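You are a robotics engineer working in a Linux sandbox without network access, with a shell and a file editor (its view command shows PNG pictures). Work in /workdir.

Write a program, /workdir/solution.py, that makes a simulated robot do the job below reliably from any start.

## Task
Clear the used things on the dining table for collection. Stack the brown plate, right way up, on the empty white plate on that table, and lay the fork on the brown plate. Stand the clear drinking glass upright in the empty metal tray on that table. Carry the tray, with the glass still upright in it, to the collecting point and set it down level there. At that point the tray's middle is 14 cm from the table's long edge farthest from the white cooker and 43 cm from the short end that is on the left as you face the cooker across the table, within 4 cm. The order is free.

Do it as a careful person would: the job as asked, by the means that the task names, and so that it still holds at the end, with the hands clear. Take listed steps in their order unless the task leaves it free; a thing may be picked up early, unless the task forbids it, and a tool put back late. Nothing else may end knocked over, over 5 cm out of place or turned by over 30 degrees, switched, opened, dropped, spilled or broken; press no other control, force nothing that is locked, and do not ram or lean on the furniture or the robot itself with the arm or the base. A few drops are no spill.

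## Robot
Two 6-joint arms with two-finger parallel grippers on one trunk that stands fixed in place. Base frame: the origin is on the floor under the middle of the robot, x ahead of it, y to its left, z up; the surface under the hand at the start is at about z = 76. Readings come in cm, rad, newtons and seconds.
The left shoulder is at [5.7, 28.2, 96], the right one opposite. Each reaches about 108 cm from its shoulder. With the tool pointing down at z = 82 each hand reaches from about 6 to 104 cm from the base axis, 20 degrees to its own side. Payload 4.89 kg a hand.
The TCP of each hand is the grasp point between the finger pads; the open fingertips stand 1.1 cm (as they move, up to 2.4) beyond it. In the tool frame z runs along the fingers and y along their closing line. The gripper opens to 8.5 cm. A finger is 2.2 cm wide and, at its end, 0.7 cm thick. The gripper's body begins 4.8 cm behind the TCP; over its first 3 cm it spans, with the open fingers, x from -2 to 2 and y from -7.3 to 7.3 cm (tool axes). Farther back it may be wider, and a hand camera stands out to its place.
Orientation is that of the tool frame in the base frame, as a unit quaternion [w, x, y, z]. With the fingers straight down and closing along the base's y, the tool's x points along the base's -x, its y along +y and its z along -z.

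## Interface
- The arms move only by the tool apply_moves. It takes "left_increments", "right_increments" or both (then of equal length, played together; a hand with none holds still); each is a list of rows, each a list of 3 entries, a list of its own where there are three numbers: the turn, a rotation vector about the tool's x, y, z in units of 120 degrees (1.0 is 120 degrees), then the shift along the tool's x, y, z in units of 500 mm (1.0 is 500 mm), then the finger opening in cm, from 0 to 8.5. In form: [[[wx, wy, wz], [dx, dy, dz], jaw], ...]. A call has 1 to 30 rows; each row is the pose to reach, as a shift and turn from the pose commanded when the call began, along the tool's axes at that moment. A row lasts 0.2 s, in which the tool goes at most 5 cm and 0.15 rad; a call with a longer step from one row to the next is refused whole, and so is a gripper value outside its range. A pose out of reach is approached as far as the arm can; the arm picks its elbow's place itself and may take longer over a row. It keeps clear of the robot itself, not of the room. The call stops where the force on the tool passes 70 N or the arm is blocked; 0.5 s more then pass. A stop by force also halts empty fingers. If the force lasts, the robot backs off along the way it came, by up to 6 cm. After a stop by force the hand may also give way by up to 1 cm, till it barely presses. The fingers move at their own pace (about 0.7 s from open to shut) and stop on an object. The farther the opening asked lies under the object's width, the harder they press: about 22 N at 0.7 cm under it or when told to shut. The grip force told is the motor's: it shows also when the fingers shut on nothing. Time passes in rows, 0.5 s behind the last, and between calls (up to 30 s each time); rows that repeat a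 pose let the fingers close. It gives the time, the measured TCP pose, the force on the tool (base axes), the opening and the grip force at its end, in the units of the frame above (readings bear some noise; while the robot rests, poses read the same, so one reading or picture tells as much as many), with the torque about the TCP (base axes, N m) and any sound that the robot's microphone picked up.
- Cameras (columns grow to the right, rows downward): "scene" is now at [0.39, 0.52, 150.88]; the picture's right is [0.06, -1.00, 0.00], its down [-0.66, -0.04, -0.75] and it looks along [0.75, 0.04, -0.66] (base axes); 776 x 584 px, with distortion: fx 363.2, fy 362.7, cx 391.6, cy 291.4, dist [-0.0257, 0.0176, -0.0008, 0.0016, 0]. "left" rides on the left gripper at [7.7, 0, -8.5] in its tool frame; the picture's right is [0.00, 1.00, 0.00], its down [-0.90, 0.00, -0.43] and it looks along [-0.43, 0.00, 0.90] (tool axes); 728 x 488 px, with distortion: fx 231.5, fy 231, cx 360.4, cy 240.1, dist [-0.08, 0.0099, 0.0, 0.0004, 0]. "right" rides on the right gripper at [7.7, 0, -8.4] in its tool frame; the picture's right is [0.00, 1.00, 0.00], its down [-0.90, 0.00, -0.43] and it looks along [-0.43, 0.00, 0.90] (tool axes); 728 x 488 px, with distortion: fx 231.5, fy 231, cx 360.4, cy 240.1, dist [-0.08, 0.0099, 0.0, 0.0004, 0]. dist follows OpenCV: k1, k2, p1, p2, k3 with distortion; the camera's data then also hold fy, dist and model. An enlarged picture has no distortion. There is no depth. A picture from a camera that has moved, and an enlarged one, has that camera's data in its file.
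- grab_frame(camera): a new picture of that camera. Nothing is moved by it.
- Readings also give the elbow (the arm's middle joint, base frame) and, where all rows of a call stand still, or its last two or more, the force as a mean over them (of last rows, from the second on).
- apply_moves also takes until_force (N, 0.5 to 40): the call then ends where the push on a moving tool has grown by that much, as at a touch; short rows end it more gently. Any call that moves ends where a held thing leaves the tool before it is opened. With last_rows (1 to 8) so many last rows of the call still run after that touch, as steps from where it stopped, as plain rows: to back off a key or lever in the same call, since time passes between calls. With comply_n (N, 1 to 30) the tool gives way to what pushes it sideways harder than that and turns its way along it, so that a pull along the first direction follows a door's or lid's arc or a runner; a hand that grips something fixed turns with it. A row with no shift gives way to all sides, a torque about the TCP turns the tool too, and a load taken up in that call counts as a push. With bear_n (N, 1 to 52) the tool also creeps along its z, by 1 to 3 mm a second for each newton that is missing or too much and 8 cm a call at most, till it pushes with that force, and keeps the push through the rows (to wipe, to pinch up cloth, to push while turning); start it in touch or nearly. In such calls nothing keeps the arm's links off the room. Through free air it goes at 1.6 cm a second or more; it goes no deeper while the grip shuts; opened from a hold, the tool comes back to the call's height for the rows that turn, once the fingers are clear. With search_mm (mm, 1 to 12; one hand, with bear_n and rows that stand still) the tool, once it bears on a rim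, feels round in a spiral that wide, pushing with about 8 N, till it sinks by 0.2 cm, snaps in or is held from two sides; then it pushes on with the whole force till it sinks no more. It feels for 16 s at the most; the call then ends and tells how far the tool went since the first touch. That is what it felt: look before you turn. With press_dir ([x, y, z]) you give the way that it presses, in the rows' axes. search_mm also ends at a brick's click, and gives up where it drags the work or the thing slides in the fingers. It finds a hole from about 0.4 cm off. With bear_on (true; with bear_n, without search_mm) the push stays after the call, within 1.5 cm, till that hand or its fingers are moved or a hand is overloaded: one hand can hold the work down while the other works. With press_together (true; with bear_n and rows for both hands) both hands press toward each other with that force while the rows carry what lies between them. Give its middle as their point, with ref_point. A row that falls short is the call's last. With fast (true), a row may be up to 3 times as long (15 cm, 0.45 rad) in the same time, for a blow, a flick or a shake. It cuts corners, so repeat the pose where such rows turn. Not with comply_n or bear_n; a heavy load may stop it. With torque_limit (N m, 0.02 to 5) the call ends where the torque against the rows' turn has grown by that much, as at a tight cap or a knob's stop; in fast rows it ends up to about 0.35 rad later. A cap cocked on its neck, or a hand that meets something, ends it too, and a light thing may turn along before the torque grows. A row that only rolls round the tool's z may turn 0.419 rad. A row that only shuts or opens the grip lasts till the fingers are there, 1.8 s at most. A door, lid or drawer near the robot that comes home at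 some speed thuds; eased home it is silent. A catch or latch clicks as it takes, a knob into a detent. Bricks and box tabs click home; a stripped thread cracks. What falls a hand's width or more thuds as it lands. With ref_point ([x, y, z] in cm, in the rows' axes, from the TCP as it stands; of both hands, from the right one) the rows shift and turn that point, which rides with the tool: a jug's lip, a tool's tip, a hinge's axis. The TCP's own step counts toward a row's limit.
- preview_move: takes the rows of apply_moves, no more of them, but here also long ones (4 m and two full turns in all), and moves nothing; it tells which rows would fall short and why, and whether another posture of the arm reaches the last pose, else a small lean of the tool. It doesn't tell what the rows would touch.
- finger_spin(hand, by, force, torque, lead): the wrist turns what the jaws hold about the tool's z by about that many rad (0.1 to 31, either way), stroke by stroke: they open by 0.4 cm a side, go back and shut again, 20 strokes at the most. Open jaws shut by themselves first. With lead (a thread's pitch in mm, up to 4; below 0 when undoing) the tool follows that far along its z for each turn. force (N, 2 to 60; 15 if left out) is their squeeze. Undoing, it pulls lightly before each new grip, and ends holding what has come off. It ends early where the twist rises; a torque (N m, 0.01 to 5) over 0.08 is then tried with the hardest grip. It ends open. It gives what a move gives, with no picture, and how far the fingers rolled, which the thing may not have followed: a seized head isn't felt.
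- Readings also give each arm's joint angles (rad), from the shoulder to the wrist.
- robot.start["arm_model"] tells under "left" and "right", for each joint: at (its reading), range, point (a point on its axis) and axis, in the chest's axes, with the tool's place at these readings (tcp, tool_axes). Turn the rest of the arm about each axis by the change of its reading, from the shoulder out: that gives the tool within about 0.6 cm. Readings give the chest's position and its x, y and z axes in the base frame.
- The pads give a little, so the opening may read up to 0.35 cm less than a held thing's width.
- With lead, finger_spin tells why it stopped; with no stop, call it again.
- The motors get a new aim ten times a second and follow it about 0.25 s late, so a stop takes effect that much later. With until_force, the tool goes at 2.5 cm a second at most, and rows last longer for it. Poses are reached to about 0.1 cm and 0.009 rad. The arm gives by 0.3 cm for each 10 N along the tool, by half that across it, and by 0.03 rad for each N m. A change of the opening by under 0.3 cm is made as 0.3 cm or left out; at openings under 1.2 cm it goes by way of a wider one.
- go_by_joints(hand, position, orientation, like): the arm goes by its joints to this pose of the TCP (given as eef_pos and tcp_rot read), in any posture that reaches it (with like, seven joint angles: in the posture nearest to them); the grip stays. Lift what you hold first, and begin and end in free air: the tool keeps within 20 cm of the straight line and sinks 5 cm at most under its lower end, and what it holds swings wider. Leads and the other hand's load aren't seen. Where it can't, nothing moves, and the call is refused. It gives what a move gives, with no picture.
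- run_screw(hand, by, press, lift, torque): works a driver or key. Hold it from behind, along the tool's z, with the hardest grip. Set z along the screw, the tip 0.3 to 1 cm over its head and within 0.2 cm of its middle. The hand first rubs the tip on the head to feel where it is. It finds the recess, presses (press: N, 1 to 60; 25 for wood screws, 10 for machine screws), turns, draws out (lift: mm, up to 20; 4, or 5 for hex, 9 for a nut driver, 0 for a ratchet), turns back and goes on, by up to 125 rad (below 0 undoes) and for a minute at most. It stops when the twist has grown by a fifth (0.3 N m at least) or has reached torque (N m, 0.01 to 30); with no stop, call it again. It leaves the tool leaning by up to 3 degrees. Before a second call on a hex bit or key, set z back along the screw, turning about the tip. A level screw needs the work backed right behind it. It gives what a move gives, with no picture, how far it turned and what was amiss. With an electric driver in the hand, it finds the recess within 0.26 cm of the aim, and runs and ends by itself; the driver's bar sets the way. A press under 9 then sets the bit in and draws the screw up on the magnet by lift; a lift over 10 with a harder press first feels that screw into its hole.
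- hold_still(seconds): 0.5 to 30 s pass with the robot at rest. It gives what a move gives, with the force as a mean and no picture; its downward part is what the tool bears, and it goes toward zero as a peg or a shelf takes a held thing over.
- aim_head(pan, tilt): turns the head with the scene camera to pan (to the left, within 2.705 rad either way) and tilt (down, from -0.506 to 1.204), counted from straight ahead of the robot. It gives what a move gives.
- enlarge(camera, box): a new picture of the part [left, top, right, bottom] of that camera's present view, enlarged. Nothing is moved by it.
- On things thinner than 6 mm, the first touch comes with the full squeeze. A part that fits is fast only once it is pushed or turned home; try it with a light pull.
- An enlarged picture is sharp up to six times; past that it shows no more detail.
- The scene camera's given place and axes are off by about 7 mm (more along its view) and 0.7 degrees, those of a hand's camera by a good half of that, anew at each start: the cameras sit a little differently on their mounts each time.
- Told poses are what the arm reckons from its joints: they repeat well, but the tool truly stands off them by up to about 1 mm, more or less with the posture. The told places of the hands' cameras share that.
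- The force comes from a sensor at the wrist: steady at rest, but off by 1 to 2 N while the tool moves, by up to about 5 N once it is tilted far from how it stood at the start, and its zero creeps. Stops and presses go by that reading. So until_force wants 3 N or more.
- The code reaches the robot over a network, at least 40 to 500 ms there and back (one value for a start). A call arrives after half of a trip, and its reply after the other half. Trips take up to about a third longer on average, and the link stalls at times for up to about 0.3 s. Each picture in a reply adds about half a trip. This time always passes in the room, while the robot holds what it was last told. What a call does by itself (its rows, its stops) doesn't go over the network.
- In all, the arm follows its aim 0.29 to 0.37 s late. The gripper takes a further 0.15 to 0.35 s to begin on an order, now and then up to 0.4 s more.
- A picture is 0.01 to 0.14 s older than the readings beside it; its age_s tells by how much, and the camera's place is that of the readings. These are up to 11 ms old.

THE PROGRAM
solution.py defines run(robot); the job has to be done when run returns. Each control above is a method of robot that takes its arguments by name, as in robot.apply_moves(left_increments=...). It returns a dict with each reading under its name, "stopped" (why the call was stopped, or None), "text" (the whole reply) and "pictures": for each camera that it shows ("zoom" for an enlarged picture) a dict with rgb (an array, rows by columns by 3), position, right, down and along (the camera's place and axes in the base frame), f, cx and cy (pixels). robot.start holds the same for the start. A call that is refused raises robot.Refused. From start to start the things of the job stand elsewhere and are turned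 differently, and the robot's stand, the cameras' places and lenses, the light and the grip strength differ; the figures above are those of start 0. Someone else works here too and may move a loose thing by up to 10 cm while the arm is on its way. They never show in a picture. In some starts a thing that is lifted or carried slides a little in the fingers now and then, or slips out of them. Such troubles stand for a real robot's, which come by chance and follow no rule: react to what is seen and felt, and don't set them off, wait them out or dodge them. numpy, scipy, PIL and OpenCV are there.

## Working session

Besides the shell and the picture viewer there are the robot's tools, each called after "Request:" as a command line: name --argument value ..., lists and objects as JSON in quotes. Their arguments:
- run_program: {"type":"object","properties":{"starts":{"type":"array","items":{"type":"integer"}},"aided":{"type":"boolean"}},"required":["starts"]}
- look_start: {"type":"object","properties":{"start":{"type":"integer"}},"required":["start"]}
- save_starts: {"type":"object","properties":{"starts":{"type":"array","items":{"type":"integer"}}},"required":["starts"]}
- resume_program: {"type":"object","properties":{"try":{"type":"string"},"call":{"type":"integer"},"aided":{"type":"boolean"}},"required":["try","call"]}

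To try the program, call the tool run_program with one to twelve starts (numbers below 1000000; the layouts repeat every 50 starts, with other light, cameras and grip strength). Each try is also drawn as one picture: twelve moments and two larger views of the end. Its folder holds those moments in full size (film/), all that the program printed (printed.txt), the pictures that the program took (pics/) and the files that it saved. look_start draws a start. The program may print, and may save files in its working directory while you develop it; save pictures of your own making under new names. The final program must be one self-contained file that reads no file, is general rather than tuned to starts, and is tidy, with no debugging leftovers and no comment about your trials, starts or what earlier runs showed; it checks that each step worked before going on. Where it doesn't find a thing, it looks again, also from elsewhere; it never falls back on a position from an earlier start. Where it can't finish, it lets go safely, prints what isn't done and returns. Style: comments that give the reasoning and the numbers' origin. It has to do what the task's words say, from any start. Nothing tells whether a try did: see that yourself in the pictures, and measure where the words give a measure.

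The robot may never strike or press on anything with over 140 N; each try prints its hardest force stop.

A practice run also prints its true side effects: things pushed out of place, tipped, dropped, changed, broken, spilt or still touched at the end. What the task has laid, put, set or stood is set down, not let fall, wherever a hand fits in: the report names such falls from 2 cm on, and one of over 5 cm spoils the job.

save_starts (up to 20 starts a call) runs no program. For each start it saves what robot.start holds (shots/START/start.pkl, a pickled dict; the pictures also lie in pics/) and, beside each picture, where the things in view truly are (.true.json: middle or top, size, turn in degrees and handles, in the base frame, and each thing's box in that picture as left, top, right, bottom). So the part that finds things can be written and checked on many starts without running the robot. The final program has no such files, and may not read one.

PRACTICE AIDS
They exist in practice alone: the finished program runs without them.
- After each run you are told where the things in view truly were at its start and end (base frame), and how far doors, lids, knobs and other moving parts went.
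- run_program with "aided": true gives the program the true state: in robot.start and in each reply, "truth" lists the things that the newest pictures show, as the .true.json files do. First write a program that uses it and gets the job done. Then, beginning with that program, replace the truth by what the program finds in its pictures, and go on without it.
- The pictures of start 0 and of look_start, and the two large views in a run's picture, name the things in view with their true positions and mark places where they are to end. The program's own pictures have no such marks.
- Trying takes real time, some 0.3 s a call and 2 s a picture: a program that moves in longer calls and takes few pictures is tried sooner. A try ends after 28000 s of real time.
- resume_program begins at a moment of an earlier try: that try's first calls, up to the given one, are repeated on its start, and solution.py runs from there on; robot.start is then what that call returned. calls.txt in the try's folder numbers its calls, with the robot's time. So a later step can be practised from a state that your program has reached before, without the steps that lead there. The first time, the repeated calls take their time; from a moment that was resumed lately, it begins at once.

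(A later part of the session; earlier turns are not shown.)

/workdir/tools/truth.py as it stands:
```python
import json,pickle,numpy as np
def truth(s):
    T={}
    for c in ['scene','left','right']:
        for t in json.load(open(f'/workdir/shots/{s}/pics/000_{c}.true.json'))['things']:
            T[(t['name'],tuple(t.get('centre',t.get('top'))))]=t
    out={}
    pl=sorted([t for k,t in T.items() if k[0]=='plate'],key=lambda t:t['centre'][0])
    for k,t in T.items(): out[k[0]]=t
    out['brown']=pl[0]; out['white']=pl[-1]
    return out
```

```bash
cd /workdir && cat src/d_plan.py
```

```text
# ---------------------------------------------------------------------------- planning

@dataclass(frozen=True)
class Handling:
    jaw: float          # opening on the way in and out: the thing's width and about 1 cm a side
    held: tuple         # openings between which the fingers have the thing
    standoff: float     # the last look is taken from this far back along the fingers
    lift: float         # carrying height: clear of the table, yet low enough for a slip to be harmless


HANDLING = {
    "glass": Handling(OPEN, (5.9, 7.1), 5.5, 2.0),
    "brown": Handling(2.2, (0.2, 1.1), 4.0, 2.0),
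    "fork": Handling(3.0, (0.9, 1.8), 4.0, 2.5),
    "tray": Handling(3.2, (0.18, 1.1), 5.0, 3.0),
    "pin": Handling(0.0, (), 1.0, 0.0),         # shut fingers hold the napkin down; open ones would buckle
    "napkin": Handling(4.0, (), 1.0, 0.0),      # two fingertips apart can slide it and turn it
}
HOVER = 7.0             # the hand comes and goes this much above the place of the last look
RIM_SLOPE = 24.0        # of a plate's rim; a pinched plate lines up with the pads
RIM_GRIP = 32.0         # the flattest slant at which the gripper's knuckles clear the table


@dataclass
class Plan:
    name: str
    arm: Arm
    grip: np.ndarray        # TCP in the thing's frame as the fingers shut, and as they open
    hold: np.ndarray        # TCP in the thing's frame while it is carried
    goal: np.ndarray        # the thing's pose at the end
    lift: float             # how high over the table it is carried
    pin: tuple = None       # (the other arm, its TCP) if that holds the napkin down meanwhile

    @property
    def below(self):
        """What the thing is set down on; None for the table."""
        return RESTS_ON[self.name].below if self.goal[2, 3] > TABLE_Z + 0.1 else None

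    @property
    def release(self):
        """Where the TCP lets go. Over the white plate it stays higher, for the lower finger lies
        between the two rims: it is 0.7 cm thick, slanted, and should not drag the white plate."""
        return shift(z=1.3 if self.below == "white" else 0) @ self.goal @ self.grip


def rim_grip(heading, slant):
    """One finger over and one under a plate's rim, their tips 2.3 cm in from its edge."""
    return (turn("z", heading) @ shift(-PLATE_R + 0.1, 0, PLATE_H - 0.1) @ leaning(90 - slant)
            @ turn("z", -90) @ shift(y=-0.3))


def wall_grips(heading, along=0.0):
    """Astride the tray's wall that lies that way from its middle; the wall flares by 8 degrees.
    Leaning the hand along the wall lengthens the arm's reach."""
    half = (TRAY_W if heading % 180 else TRAY_L) / 2
    for flip, lean in product((90, -90), (0, 15, -15, 30, -30, 42, -42)):
        yield abs(lean) / 10, (turn("z", heading) @ shift(half - 0.3, along, TRAY_H - 0.8) @ leaning(-8)
                               @ turn("z", flip) @ turn("y", lean))


def grips(name):
    """The ways to take a thing: (cost, TCP in the thing's frame at the grasp, and once held)."""
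    if name == "glass":
        # By the straight band under its rim. Leaning the hand lengthens the arm's reach.
        for heading, lean in product(range(0, 360, 15), (15, 30, 45)):
            grip = turn("z", heading) @ shift(z=GLASS_H - 1.9) @ leaning(lean)
            yield lean / 30, grip, grip
    elif name == "brown":
        for heading in range(0, 360, 10):
            yield 0.0, rim_grip(heading, RIM_GRIP), rim_grip(heading, RIM_SLOPE)
    elif name == "fork":
        # By the handle near the balance point, the lowest fingertip corner 2 mm over the table.
        jaw = HANDLING[name].jaw
        for along, flip, lean, roll in product((-2, -4.5), (0, 180), (0, 12, -12, 24), (0, 8, -8)):
            rise = 0.2 + np.sin(np.radians([abs(lean), abs(roll)])) @ [1.1, jaw / 2 + 0.7]
            grip = (shift(along, 0, rise) @ turn("z", flip) @ turn("x", roll) @ leaning(lean)
                    @ shift(z=-fingertip(jaw)))
            yield abs(lean) / 20 + abs(roll) / 5 + abs(along + 2) / 2, grip, grip
    else:
        # The middle of a long wall has the least leverage.
        for heading in (90, 270, 0, 180):
            for cost, grip in wall_grips(heading):
                yield cost + (0 if heading % 180 else 4), grip, grip


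def collecting_point(world):
    return world["corner"] @ shift(FROM_LONG_EDGE, -FROM_LEFT_END)


def goals(name, world):
    """The poses in which a thing is where the task wants it, as (cost, pose)."""
    if name == "tray":
        # Lengthwise along the edge it is wholly on the table and clear of the plates.
        return [(0.0, collecting_point(world) @ turn("z", yaw)) for yaw in (90, -90)]
    rest = RESTS_ON[name]
    middle = shift(*place(world[rest.below], (0, 0, rest.rise)))
    return [(0.0, middle @ turn("z", yaw)) for yaw in range(0, 360, 15)]


def stopovers(name, world):
    """Free places on the table within both arms' reach, for a thing that is in the way or that no
    one arm can bring to its goal. Near ones on the left are farthest from the tray's way."""
    taken = Obstacles(world, without=load_of(name, world))
    places = [((x - y) / 5, world["corner"] @ level(x, y, 0, yaw))
              for x, y, yaw in product((14, 22, 30), range(-76, -50, 8), range(0, 360, 30))]
    return [(cost, pose) for cost, pose in places
            if apart(pose, world[name]) > 5 and taken.distance(place(pose, SURFACE[name])) > 4.5]


def rests(name, world):
    """Whether a thing lies on what it belongs on, well in the middle or not."""
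    rest = RESTS_ON[name]
    return (name in world and rest.below in world
            and (np.abs((inv(world[rest.below]) @ world[name])[:2, 3]) < rest.half).all())


def load_of(name, world):
    """The thing and what rides on it."""
    return [name] + [k for k, rest in RESTS_ON.items() if rest.below == name and rests(k, world)]


class Obstacles:
    """All that stands on the table, but for the things named."""

    def __init__(self, world, without=()):
        points = [place(world[name], SURFACE[name]) for name in SURFACE
                  if name in world and name not in without]
        self.tree = cKDTree(np.vstack(points + [world["others"]]))

    def distance(self, points):
        return min(self.tree.query(points, distance_upper_bound=8)[0].min(), 8)

    def room(self, arm, q, jaw):
        """Least distance of the arm from them; 0 if it would dip into the table."""
        balls = arm.balls(q, jaw)
        if (balls[:, 2] - balls[:, 3] - 0.25 * np.maximum(balls[:, 3] - 1, 0)).min() < TABLE_Z - 0.1:
            return 0.0
        return min((self.tree.query(balls[:, :3], distance_upper_bound=12)[0] - balls[:, 3]).min(), 5)


def backed_off(name, tcp):
    """The pose of the last look and the one above it, for a grasp at tcp."""
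    near = tcp @ shift(z=-HANDLING[name].standoff)
    return near, shift(z=HOVER) @ near


def strain(arm, name, tcp, obstacles):
    """Cost of working at tcp: for little room, a stretched arm or a twisted wrist."""
    postures = [arm.solve(pose) for pose in (tcp, *backed_off(name, tcp))]
    if any(q is None for q in postures) or np.ptp(postures, axis=0).max() > 1.5:
        return np.inf
    room = min(obstacles.room(arm, q, HANDLING[name].jaw) for q in postures[:2])
    if room < 0.3:
        return np.inf
    q = postures[0]
    return (2 / room + 4 * max(0.7 - q[2], 0) + 4 * max(q[2] - 2.4, 0) + 2 * max(q[3] - 3.7, 0)
            + 4 * max(q[0] - 0.6, 0) + 0.1 * q[5] ** 2 + 0.3 * (q[4] - np.pi / 2) ** 2)


def route(plan, start, world):
    """The lowest way from start to over the goal on which the load clears everything by 1.2 cm.
    Gives (cost, TCP poses), or None."""
    name, goal = plan.name, plan.goal
    load = load_of(name, world)
    body = np.vstack([place(inv(world[name]) @ world[k], SURFACE[k]) for k in load])[::2]
    # What stands right beside the start or the goal (the mug's handle, by the white plate) is
    # passed closely whatever the height, so it gives no reason to carry higher.
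    ends = cKDTree(np.vstack([place(start, body), place(goal, body)])[:, :2])
    others = world["others"][ends.query(world["others"][:, :2])[0] > 2.0]
    obstacles = Obstacles({**world, "others": others}, without=load)
    share = np.linspace(0, 1, int(max(apart(start, goal) / 2, 12)))
    across = np.cross([0, 0, 1], goal[:3, 3] - start[:3, 3]) / max(apart(start, goal), 10)
    found = []
    # Straight or in a bow to either side, turning all the way or only in the middle of it.
    for bow, (begin, end) in product((0, 6, -6, 12, -12), ((0, 1), (0.25, 0.75), (0, 0.5))):
        if found and min(f[0] for f in found) <= plan.lift + abs(bow) / 12:
            break
        poses, heights = [], []
        for s in share:
            pose = blend(start, goal, np.clip((s - begin) / (end - begin), 0, 1))
            pose[:3, 3] = blend(start, goal, s)[:3, 3] + across * bow * np.sin(np.pi * s)
            points = place(pose, body)
            rise = TABLE_Z + plan.lift - points[:, 2].min()
            while obstacles.distance(points + [0, 0, rise]) < 1.2 and rise < 25:
                rise += 0.4
            poses.append(pose)
            heights.append(rise)
        # Climb ahead of an obstacle and come down after it, not at it.
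        heights = uniform_filter1d(maximum_filter1d(heights, 5), 3)
        path = [shift(z=h) @ pose @ plan.hold for pose, h in zip(poses, heights)]
        postures = [plan.arm.solve(tcp) for tcp in path]
        if any(q is None for q in postures) or np.abs(np.diff(postures, axis=0)).max() > 0.8:
            continue
        if min(obstacles.room(plan.arm, q, HANDLING[name].held[1]) for q in postures) > 0.5:
            found.append(((heights.max() + heights.mean()) / 2 + abs(bow) / 12, path))
    return min(found, key=lambda f: f[0]) if found else None


def make_plan(name, world, arms, ends, failed=(), lift=None):
    """The cheapest choice of arm, grip and one of the ends (cost, pose) that has a route, or None.
    A grasp like one of the failed TCP poses is the last choice."""
    thing, load = world[name], load_of(name, world)
    lift = lift or HANDLING[name].lift
    obstacles, at_goal = Obstacles(world, without=[name]), Obstacles(world, without=load)
    if name == "tray":
        ends = [(cost, pose) for cost, pose in ends if at_goal.distance(place(pose, SURFACE[name])) > 0.5]
    elif name != "glass" and ends and ends[0][1][2, 3] > TABLE_Z + 0.1:
        at_goal = Obstacles(world, without=["fork", "brown", "white"])      # fingers come close to these
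    picks = [(cost + strain(arm, name, thing @ grip, obstacles)
              + 6 * sum(np.abs(thing @ grip - tcp).max() < 1.5 for tcp in failed), arm, grip, hold)
             for arm in arms for cost, grip, hold in grips(name)]
    options = []
    for pick_cost, arm, grip, hold in sorted((p for p in picks if np.isfinite(p[0])), key=lambda p: p[0]):
        if len(options) >= 30 and pick_cost > min(o[0] for o in options):
            break
        plans = [Plan(name, arm, grip, hold, goal, lift) for _, goal in ends]
        costs = [pick_cost + cost + 0.4 * np.linalg.norm(rotvec(inv(thing) @ goal))
                 + strain(arm, name, plan.release, at_goal) for (cost, goal), plan in zip(ends, plans)]
        options += [(costs[k], plans[k]) for k in np.argsort(costs)[:2] if np.isfinite(costs[k])]
    routed = []
    for cost, plan in sorted(options, key=lambda o: o[0])[:40]:
        way = route(plan, thing, world)
        if way:
            routed.append((cost + way[0], plan))
        if len(routed) >= 4:
            break
    return cheapest(routed)[1]


def cheapest(options):
    """Of (cost, choice) pairs; the choice is None if none has a finite cost."""
    return min([(np.inf, None), *options], key=lambda option: option[0])


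# ---------------------------------------------------------------------------- the napkin
# A corner of the napkin that is turned up under the tray hooks into it, and the tray would tow
# the napkin along. So the empty tray is first shifted till the corner is just inside its rim.
# Then one hand holds the napkin down behind the corner while the other pulls the tray off it.

def caught_corner(world):
    """A corner of the napkin under the tray, as a pose whose x runs out along the diagonal; or
    None. One that points at the table's edge is left alone, since a pull has no room there."""
    if "napkin" in world and "tray" in world:
        for yaw in (45, -45, 135, -135):
            corner = world["napkin"] @ turn("z", yaw) @ shift(NAPKIN / np.sqrt(2))
            x, y = np.abs((inv(world["tray"]) @ corner)[:2, 3])
            if x < TRAY_L / 2 + 0.5 and y < TRAY_W / 2 + 0.5 and corner[0, 0] > 0:
                return corner
    return None


def press_options(arms, name, spot, obstacles):
    """The ways to stand the fingertips on a spot, closing along its x: (cost, (arm, TCP))."""
    for arm, flip in product(arms, (90, -90)):
        tcp = spot @ shift(z=fingertip(HANDLING[name].jaw)) @ turn("z", flip) @ DOWN
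        yield strain(arm, name, shift(z=0.3) @ tcp, obstacles), (arm, tcp)


def make_pull(world, arms, corner):
    """(cost, plan) for pulling the tray off the corner from where it stands. The pull has to run
    within 30 degrees of the napkin's diagonal, or the cloth swings round under the finger."""
    tray, options = world["tray"], []
    for heading in (0, 90, 180, 270):
        half, across = (TRAY_W / 2, TRAY_L / 2) if heading % 180 else (TRAY_L / 2, TRAY_W / 2)
        way = tray @ turn("z", heading)
        local = inv(way) @ corner
        depth, along, askew = half + local[0, 3], local[1, 3], abs(yaw_of(local))
        if depth > 3.5 or abs(along) > across - 5.5 or askew > 30:
            continue
        # The cloth gives by up to 4 cm before the corner comes out; 7 cm leave it in the open.
        goal = way @ shift(depth + 7) @ turn("z", -heading)
        around, with_tray = Obstacles(world, without=["tray"]), Obstacles(world)
        room = min(around.distance(place(pose, SURFACE["tray"])) for pose in (blend(tray, goal, 0.5), goal))
        # The finger stands as near the tray as the gripper's knuckles allow.
        pin_cost, pin = cheapest(press_options(arms, "pin", way @ shift(-half - 4.8, along), with_tray))
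        if room < 1.2 or pin is None:
            continue
        arm = next(arm for arm in arms if arm is not pin[0])
        for cost, grip in wall_grips(heading, along):
            cost += strain(arm, "tray", tray @ grip, around)
            if np.isfinite(cost):
                cost += strain(arm, "tray", goal @ grip, around) + pin_cost + 3 / room + askew / 8 + abs(along) / 6
                options.append((cost, Plan("tray", arm, grip, grip, goal, 0.3, pin)))
    return cheapest(options)


def seats(world, arms, corner):
    """Poses of the tray from which it can be pulled off, with the corner 1.2 cm inside its rim:
    (cost, pose). They keep a margin to make_pull's limits, as the corner may shift on the way."""
    found = []
    for askew, (yaw, half, shifts) in product(range(-21, 22, 7), ((90, TRAY_W / 2, (0, 3, -3, 6, -6)),
                                                                  (0, TRAY_L / 2, (0, 2, -2)))):
        for along in shifts:
            pose = corner @ turn("z", askew) @ level(half - 1.2, along, 0, yaw)
            cost = make_pull({**world, "tray": pose}, arms, corner)[0]
            if np.isfinite(cost):
                found.append((cost, pose))
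    best = sorted(found, key=lambda f: f[0])[:10]
    return [(cost, pose @ turn("z", flip)) for cost, pose in best for flip in (0, 180)]
```

```bash
cd /workdir && cat src/e_job.py; cat dev/logger.py; cat tools/tp.py
```

```text
# ---------------------------------------------------------------------------- the job

WORDS = {"glass": "the glass is not upright in the tray",
         "brown": "the brown plate is not stacked on the white plate",
         "fork": "the fork is not on the brown plate",
         "tray": "the tray is not at the collecting point"}


def open_steps(world):
    """The steps that the survey doesn't show as done, in the order in which they are taken:
    the glass first, for it is tall and easily upset; the tray last, for the brown plate lies
    on the collecting point."""
    def both(a, b):
        return a in world and b in world

    done = {
        "glass": both("glass", "tray") and in_tray(world) and tilt_of(world["glass"]) < 10,
        "brown": both("brown", "white") and apart(world["brown"], world["white"]) < 1.5,
        "fork": both("fork", "brown") and apart(world["fork"], world["brown"]) < 3.0,
        "tray": "tray" in world and apart(world["tray"], world["point"]) < 2.0,
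    }
    return [name for name in done if not done[name]]


class Job:
    def __init__(self, robot):
        self.link = Link(robot)
        self.arms = [Arm(self.link, "left"), Arm(self.link, "right")]
        self.eyes = Eyes(self.link, self.arms)
        self.world = {}

    def run(self):
        for arm in self.arms:
            arm.follow([parking(arm)])
        for _ in range(14):
            self.world = self.eyes.survey()
            todo = open_steps(self.world)
            if not todo:
                return []
            plan = self.choose(todo)
            if plan is None:
                return todo
            self.carry_out(plan)
        return open_steps(self.eyes.survey())

    def choose(self, todo):
        waits_for = {"fork": "brown", "tray": "glass"}
        ready = [name for name in todo if waits_for.get(name) not in todo]
        for final, name in product((True, False), ready):
            plan = make_plan(name, self.world, self.arms, final)
            if plan:
                return plan
        return None

    def carry_out(self, plan):
        arm, name = plan.arm, plan.name
        plan = self.approach(plan)
        if plan and self.take(plan) and self.carry(plan):
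            self.set_down(plan)
        self.withdraw(arm, name)
        self.travel(arm, parking(arm), OPEN)

    def travel(self, arm, target, jaw):
        """Bring the empty hand to target, evenly in its joints, in an arch where things are near."""
        obstacles = Obstacles(self.world)
        start, end = arm.joints, arm.solve(target)
        share = np.linspace(0, 1, int(np.abs(end - start).max() / 0.1) + 3)[1:]
        arm.jaw = jaw
        best = None
        for arch in (0, 4, 8, 14):
            path = [shift(z=arch * np.sin(np.pi * s) ** 0.5) @ arm.frames(start + s * (end - start))[3]
                    for s in share[:-1]]
            postures = [arm.solve(pose) for pose in path] if arch else start + share[:-1, None] * (end - start)
            if all(q is not None for q in postures):
                room = min(obstacles.room(arm, q, OPEN) for q in postures)
                if best is None or room > best[0] + 0.3:
                    best = (room, path)
                if room > 3:
                    break
        return arm.follow(best[1] + [target], step=4.5, swing=8.0)

    def approach(self, plan):
        arm, name = plan.arm, plan.name
        for _ in range(4):
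            hover = backed_off(name, self.world[name] @ plan.grip)[1]
            self.travel(arm, hover, OPEN if name == "fork" else HANDLING[name].jaw)
            moved = self.look_at(arm, name, "hover")
            if moved is None:
                return None
            if moved < 3:
                arm.jaw = HANDLING[name].jaw
                arm.follow([backed_off(name, self.world[name] @ plan.grip)[0]], step=2.5)
                moved = self.look_at(arm, name, "near")
                if moved is not None and moved < 1:
                    return plan
                arm.follow([shift(z=HOVER) @ arm.pose])
                if moved is None:
                    return None
            plan = make_plan(name, self.world, [arm], plan.final)
            if plan is None:
                return None
        return None

    def look_at(self, arm, name, tag):
        seen = self.eyes.close(arm, name, self.world, tag)
        if seen is None:
            return None
        ends = SURFACE[name][::7]
        moved = np.linalg.norm(place(seen, ends) - place(self.world[name], ends), axis=1).max()
        self.world[name] = seen
        return moved

    def take(self, plan):
        arm, name = plan.arm, plan.name
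        tcp = self.world[name] @ plan.grip
        if not arm.follow([tcp @ shift(z=-3.0)], step=1.0, until_force=6):
            return False
        if not arm.follow([tcp], step=0.5, until_force=6):
            if np.linalg.norm(arm.pose[:3, 3] - tcp[:3, 3]) > 0.6:
                return False
        arm.set_jaw(0.0)
        self.eyes.note(arm, name, "shut")
        return self.holds(plan)

    def holds(self, plan):
        low, high = HANDLING[plan.name].held
        return low <= plan.arm.gap <= high

    def carry(self, plan):
        arm, name = plan.arm, plan.name
        if plan.final and name in RESTS_ON:
            below, rise = RESTS_ON[name]
        way = route(plan, self.world[name], self.world)
        if way is None:
            return False
        path = way[1]
        ok = arm.follow([shift(z=1.5) @ arm.pose, path[0]], step=1.2, swing=3.0)
        self.eyes.note(arm, name, "lifted")
        half = len(path) // 2
        for k, part in enumerate((path[1:half], path[half:])):
            if not (ok and self.holds(plan)):
                return False
            ok = arm.follow(part, step=2.2, swing=5.0)
            self.eyes.note(arm, name, f"way{k}")
        if ok and plan.final and name in RESTS_ON:
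            self.look_at(arm, below, "goal")
            plan.goal[:3, 3] = place(self.world[below], (0, 0, rise))
            over = plan.goal @ plan.hold
            over[2, 3] = arm.pose[2, 3]
            ok = arm.follow([over], step=1.5)
        return ok and self.holds(plan)

    def set_down(self, plan):
        arm, name = plan.arm, plan.name
        tcp = release_pose(name, plan.goal, plan.grip, plan.final)
        if name == "brown":
            arm.follow([shift(z=1.5) @ tcp], step=1.0, swing=3.0)
            arm.touch(tcp, 9)
        else:
            arm.follow([shift(z=1.5) @ tcp], step=0.5, until_force=4)
            arm.touch(shift(z=-1.5) @ tcp, 4)
        self.eyes.note(arm, name, "down")
        self.world[name] = plan.goal

    def withdraw(self, arm, name):
        if name == "brown" and arm.jaw == 0:
            arm.set_jaw(1.5, arm.pose @ shift(y=-0.55))
        else:
            arm.set_jaw(HANDLING[name].jaw)
        near, hover = backed_off(name, arm.pose)
        arm.follow([near], step=0.8)
        self.eyes.note(arm, name, "out")
        arm.follow([hover])


def parking(arm):
    """Out of the head camera's way, with the hand camera over that side's table corner."""
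    return shift(52, 52 * arm.sign, 108) @ DOWN


def run(robot):
    left_over = Job(robot).run()
    for name in left_over:
        print("Not done:", WORDS[name])
    if not left_over:
        print("Done.")


import pickle
def _p(*a): print(*a,file=open('notes.txt','a'))
_LOG=[]; _N=[0]
_call=Link.call
def _logged(self,control,**kw):
    _N[0]+=1
    try: r=_call(self,control,**kw)
    except Exception as x:
        _p('  REFUSED',_N[0],control,str(x)[:200]); raise
    e={k:v for k,v in r.items() if k not in('pictures',)}
    e['n']=_N[0]; e['control']=control; e['kw']={k:(v if 'increments' not in k else len(v)) for k,v in kw.items()}
    e['cams']={c:{k:v for k,v in p.items() if k!='rgb'} for c,p in r.get('pictures',{}).items()}
    e['tag']=getattr(self,'tag',None)
    e['state']={k:v for k,v in self.state.items() if k not in('pictures','truth','text','arm_model')}
    _LOG.append(e); pickle.dump(_LOG,open('log.pkl','wb'))
    if r.get('stopped') and 'as much as was asked' not in r['stopped']: _p('  STOP',_N[0],r['stopped'][:90])
    return r
Link.call=_logged
import pickle,sys,time
sys.path.insert(0,'/workdir/tools')
from truth import truth
exec(''.join(open(f'/workdir/src/{n}.py').read() for n in('a_geometry','b_arm','d_plan')))
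class R: pass
def others(o):
    P=[]
    for z in np.arange(0,9.3,1): P.append(circle(3.9,76+z)+[84.9,44.1,0])
    for z in np.arange(0,15.1,1): P.append(rounded_box(22,35,2,76+z)+[108,0,0])
    for z in np.arange(0,15.1,1): P.append(circle(5.5,76+z)+[106,-32,0])
    for z in np.arange(0,8.1,1): P.append(circle(4.5+z/3,76+z)+[94,-50,0])
    return np.vstack(P)+[o[0],o[1],0]
def world_of(s):
    T=truth(s); o=np.array(T['dinner place']['top'][:2])-[65,30]
    w={k:level(*T[n]['centre'][:2],76,T[n]['yaw']) for k,n in dict(brown='brown',white='white',fork='fork',glass='glass',tray='baking tin').items() if n in T}
    w['others']=others(o); w['corner']=level(48+o[0],65+o[1],76); w['napkin']=level(64.9+o[0],-48.0+o[1],76,6.5)
    return w
def choose(w,arms,todo,moved_glass):
    c=caught_corner(w) if 'tray' in todo else None
    ready=[n for n in todo if {'fork':'brown','tray':'glass'}.get(n) not in todo]
    if c is not None:
        p=make_pull(w,arms,c)[1]
        if p: return 'PULL',p
        p=make_plan('tray',w,arms,seats(w,arms,c),lift=1.2)
        if p: return 'SEAT',p
        for n in ready:
            if n in('brown','fork'):
                p=make_plan(n,w,arms,goals(n,w))
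                if p: return n,p
        p=not moved_glass and make_plan('glass',w,arms,stopovers('glass',w))
        if p: return 'ASIDE',p
        return 'STUCK',None
    for n in ready:
        p=make_plan(n,w,arms,goals(n,w))
        if p: return n,p
    for n in ready:
        p=make_plan(n,w,arms,stopovers(n,w))
        if p: return 'STOP'+n,p
    return 'NONE',None
if __name__=='__main__':
  for s in range(int(sys.argv[1]),50,int(sys.argv[2])):
    r=R(); r.start=pickle.load(open(f'/workdir/shots/{s}/start.pkl','rb')); L=Link(r); arms=[Arm(L,'left'),Arm(L,'right')]
    w=world_of(s); out=f'{s}: '; t0=time.time(); todo=['glass','brown','fork','tray']; mg=False
    for k in range(9):
        if not todo: break
        tag,p=choose(w,arms,todo,mg)
        if p is None: out+=tag+'!!!!'; break
        z=(w[p.name]@p.grip)[:3,2]; out+=f"{tag[:1] if tag.islower() else tag}{p.arm.side[0].upper()}{np.degrees(np.arccos(-z[2])):.0f}"
        if tag=='SEAT': out+=f"(d{apart(p.goal,w['tray']):.0f} r{yaw_of(inv(w['tray'])@p.goal):.0f} y{yaw_of(p.goal)%180:.0f})"
        if not p.pin:
            h=max((t@inv(p.hold))[2,3] for t in route(p,w[p.name],w)[1])-76
            if h>dict(glass=6.1,brown=5,fork=6,tray=3.5)[p.name]: out+=f'h{h:.0f}'
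        out+=' '
        if p.name=='tray' and rests('glass',w): w['glass']=p.goal@inv(w['tray'])@w['glass']
        w[p.name]=p.goal; mg|=tag=='ASIDE'
        if tag in todo: todo.remove(tag)
    print(out,f'{time.time()-t0:.0f}s',flush=True)
```

```bash
cd /workdir && cat dev/x10.py dev/x11.py dev/d1.py; echo ------; cat tools/logs.py tools/dv.py tools/truth.py tools/sheet.py; ls runs | tail -20; ls runs/029* | head -30
```

```text
def run(robot):
    link,arms=resume(robot,'010_start11',8); L,R=arms
    A=L; L.jaw=0
    grip=turn('z',270)@shift(0.3-9.5,0,TRAY_H-0.8)@leaning(8)@turn('z',-90)@turn('y',-25)
    link.x={'tray':lambda:A.pose@inv(grip)}
    c=level(76.2,-35.1,76,70-90)
    seat=A.pose@inv(grip)
    seat=shift(z=UP-1.2)@seat
    A.follow([seat@grip],step=0.5)
    R.jaw=JAW
    pin=c@shift(S,-D,fingertip(JAW))@turn('z',ROLL)@DOWN
    R.follow([shift(z=8)@pin]); R.follow([shift(z=1)@pin],step=2)
    R.touch(shift(z=-1)@pin,5)
    if PINCH:
        R.jaw=0; link.call('apply_moves',right_increments=R.rows([R.pose]*8),bear_n=10)
    link.call('apply_moves',right_increments=R.rows([R.pose]*6),bear_n=F,bear_on=True); print(R.pose[:3,3],R.reading('force'),R.gap)
    nap(link,'pin',arms)
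    top=0
    for pull in np.arange(1,9,0.5):
        A.follow([seat@shift(0,pull,0)@grip],step=0.5)
        f=np.linalg.norm(np.add(A.reading('force'),[-1,0.5,2.5])); print(pull,round(f),end=' | ')
        top=max(top,f)
        if top>12 and f<4: break
    print(R.pose[:3,3]); nap(link,'pop',arms)
    R.set_jaw(JAW); R.follow([shift(z=5)@R.pose],step=1); nap(link,'end',arms)
D=7;S=0;F=30;JAW=2.5;ROLL=0;UP=0.3;PINCH=True
def run(robot):
    link,arms=resume(robot,'010_start11',8); L,R=arms
    A=L; L.jaw=0
    grip=turn('z',270)@shift(0.3-9.5,0,TRAY_H-0.8)@leaning(8)@turn('z',-90)@turn('y',-25)
    link.x={'tray':lambda:A.pose@inv(grip)}
    c=level(76.2,-35.1,76,70-90)
    seat=A.pose@inv(grip)
    seat=shift(z=UP-1.2)@seat
    A.follow([seat@grip],step=0.5)
    R.jaw=0
    pin=c@shift(S,-D,2.4)@DOWN
    R.follow([shift(z=8)@pin]); R.follow([shift(z=1)@pin],step=2)
    R.touch(shift(z=-1)@pin,5)
    link.call('apply_moves',right_increments=R.rows([R.pose]*6),bear_n=F,bear_on=True); print(R.pose[:3,3],R.reading('force'),R.gap)
    ok=A.follow([seat@shift(0,6,0)@grip],step=0.3); print(ok,A.reading('force'))
    R.follow([shift(z=7)@R.pose],step=1); nap(link,'end',arms)
    def napkin():
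        t=[t for t in link.state['truth'] if 'napkin' in t['name']][0]; c=np.array(t['own_corners']); d=c[3]+c[2]-c[0]-c[1]
        return level(*t['centre'][:2],76,np.degrees(np.arctan2(d[1],d[0])))
    home=level(65.2,-48.1,76,6.3); now=napkin(); print(yaw_of(now))
    R.jaw=4.0; g=shift(z=fingertip(4.0))@DOWN
    R.follow([shift(z=4)@now@g,shift(z=1)@now@g],step=2); R.touch(shift(z=-1)@now@g,4)
    p0=R.pose; p1=home@inv(now)@p0
    link.call('apply_moves',right_increments=R.rows([p0]*2+[blend(p0,p1,s) for s in np.linspace(0,1,10)]+[p1]),bear_n=5); print(R.pose[:3,3],R.reading('force'))
    R.follow([shift(z=6)@R.pose],step=1); nap(link,'back',arms); print(yaw_of(napkin()))
D=6;S=0.8;F=45;UP=0.3
def run(robot):
    link=Link(robot); arms=[Arm(link,'left'),Arm(link,'right')]; eyes=Eyes(link,arms)
    for a in arms: a.follow([shift(58,46*a.sign,112)@DOWN])
    for a in arms:
        link.tag='station'
        for x,y,h in ((70,14,0),(68,10,90),(66,12,0),(68,14,-90)):
            a.follow([level(x,(y+(8 if a.sign<0 else 0))*a.sign,107,h*a.sign)@DOWN])
            if x!=66: link.call('grab_frame',camera=a.side)
        a.follow([shift(58,46*a.sign,112)@DOWN])
    link.tag='survey'; eyes.aim()
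    eyes.look('scene',*[((73,y),(30,23)) for y in (44,0,-44)])
    link.tag='park'; eyes.look('left',((58,58),(20,22)))
------
import pickle,cv2,numpy as np,glob,os
def log(run): return pickle.load(open(f'/workdir/runs/{run}/log.pkl','rb'))
def pics(run,pred=lambda e:True,load=True):
    files=sorted(f for f in glob.glob(f'/workdir/runs/{run}/pics/*.png') if not os.path.basename(f).startswith('000_'))
    out=[];k=0
    for e in log(run):
        for c,cam in e['cams'].items():
            f=files[k];k+=1
            assert f.endswith(c+'.png'),(f,c)
            if pred(e):
                d=dict(cam); d['file']=f
                if load: d['rgb']=cv2.imread(f)[...,::-1].copy()
                d['cam']=c; d['e']=e; out.append(d)
    return out
def label(p):
    i=p['rgb'][...,::-1].copy(); cv2.putText(i,f"{p['e']['n']} {p['e']['tag']}",(5,28),0,0.9,(0,255,255),2); return i
import sys; sys.path.insert(0,'/workdir/tools')
from logs import *; from sheet import sheet
exec(open('/workdir/src/a_geometry.py').read())
RUNS=['009_start0','009_start3']+[f'010_start{k}' for k in (1,2,4,5,6,7,8,9,10,11,12,13)]
def things(e):
    T=e['truth']; out={}; pl=[t for t in T if t['name']=='plate']
    for t in T:
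        k={'fork':'fork','glass':'glass','baking tin':'tray','dinner place':'place','green napkin':'napkin'}.get(t['name'])
        if k: out[k]=t
    if len(pl)==2: out['brown'],out['white']=pl
    elif pl: out['white' if pl[0]['centre'][0]>78 and pl[0]['foot_top_z'][0]<76.2 else 'brown']=pl[0]
    return out
def top(p,c,z,half,px=0.1):
    a=np.arange(-half,half,px); X,Y=np.meshgrid(-a,-a,indexing='ij')
    P=np.stack([X+c[0],Y+c[1],np.full_like(X,z)],-1)-p['position']
    d=P@p['along']; u=P@p['right']/d; v=P@p['down']/d
    if 'dist' in p: r=u*u+v*v; k=1+p['dist'][0]*r+p['dist'][1]*r*r; u=u*k; v=v*k
    u[d<1]=99
    return cv2.remap(p['rgb'][...,::-1].copy(),(u*p['f']+p['cx']).astype('f'),(v*p.get('fy',p['f'])+p['cy']).astype('f'),cv2.INTER_LINEAR)
exec(open('/workdir/src/b_arm.py').read())
class _R: pass
def arms_at(run,e):
    r=_R(); r.start=pickle.load(open(f"/workdir/shots/{int(run.split('start')[1])%50}/start.pkl",'rb')); L=Link(r); A=[Arm(L,'left'),Arm(L,'right')]; L.state.update(e['state']); return A
def robot_balls(run,e): return np.vstack([a.balls(a.joints,a.gap) for a in arms_at(run,e)])
def pose_of(t):
    if 'own_corners' in t:
        c=np.array(t['own_corners']); d=c[3]+c[2]-c[0]-c[1]; return level(*t['centre'][:2],76,np.degrees(np.arctan2(d[1],d[0])))
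    return level(*t['centre'][:2],t['foot_top_z'][0],t['yaw'])
import json,pickle,numpy as np
def truth(s):
    T={}
    for c in ['scene','left','right']:
        for t in json.load(open(f'/workdir/shots/{s}/pics/000_{c}.true.json'))['things']:
            T[(t['name'],tuple(t.get('centre',t.get('top'))))]=t
    out={}
    pl=sorted([t for k,t in T.items() if k[0]=='plate'],key=lambda t:t['centre'][0])
    for k,t in T.items(): out[k[0]]=t
    out['brown']=pl[0]; out['white']=pl[-1]
    return out
import sys,cv2,numpy as np
def sheet(ims,cols,out,scale=1.0):
    ims=[cv2.resize(i,None,fx=scale,fy=scale,interpolation=cv2.INTER_AREA) if scale!=1 else i for i in ims]
    h=max(i.shape[0] for i in ims); w=max(i.shape[1] for i in ims)
    rows=(len(ims)+cols-1)//cols
    S=np.zeros((rows*h,cols*w,3),np.uint8)
    for k,i in enumerate(ims):
        S[k//cols*h:k//cols*h+i.shape[0],k%cols*w:k%cols*w+i.shape[1]]=i
    cv2.imwrite(out,S)
028_start116
028_start117
028_start118
028_start119
028_start120
028_start121
028_start122
028_start123
028_start124
028_start125
028_start126
028_start127
029_start119
029_start123
029_start125
029_start128
029_start129
029_start130
029_start4
029_start8
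runs/029_start119:
calls.txt
film
film.png
log.pkl
pics
printed.txt
solution.py

runs/029_start123:
calls.txt
film
film.png
log.pkl
pics
printed.txt
solution.py

runs/029_start125:
calls.txt
film
film.png
log.pkl
pics
printed.txt
solution.py

runs/029_start128:
calls.txt
film
```

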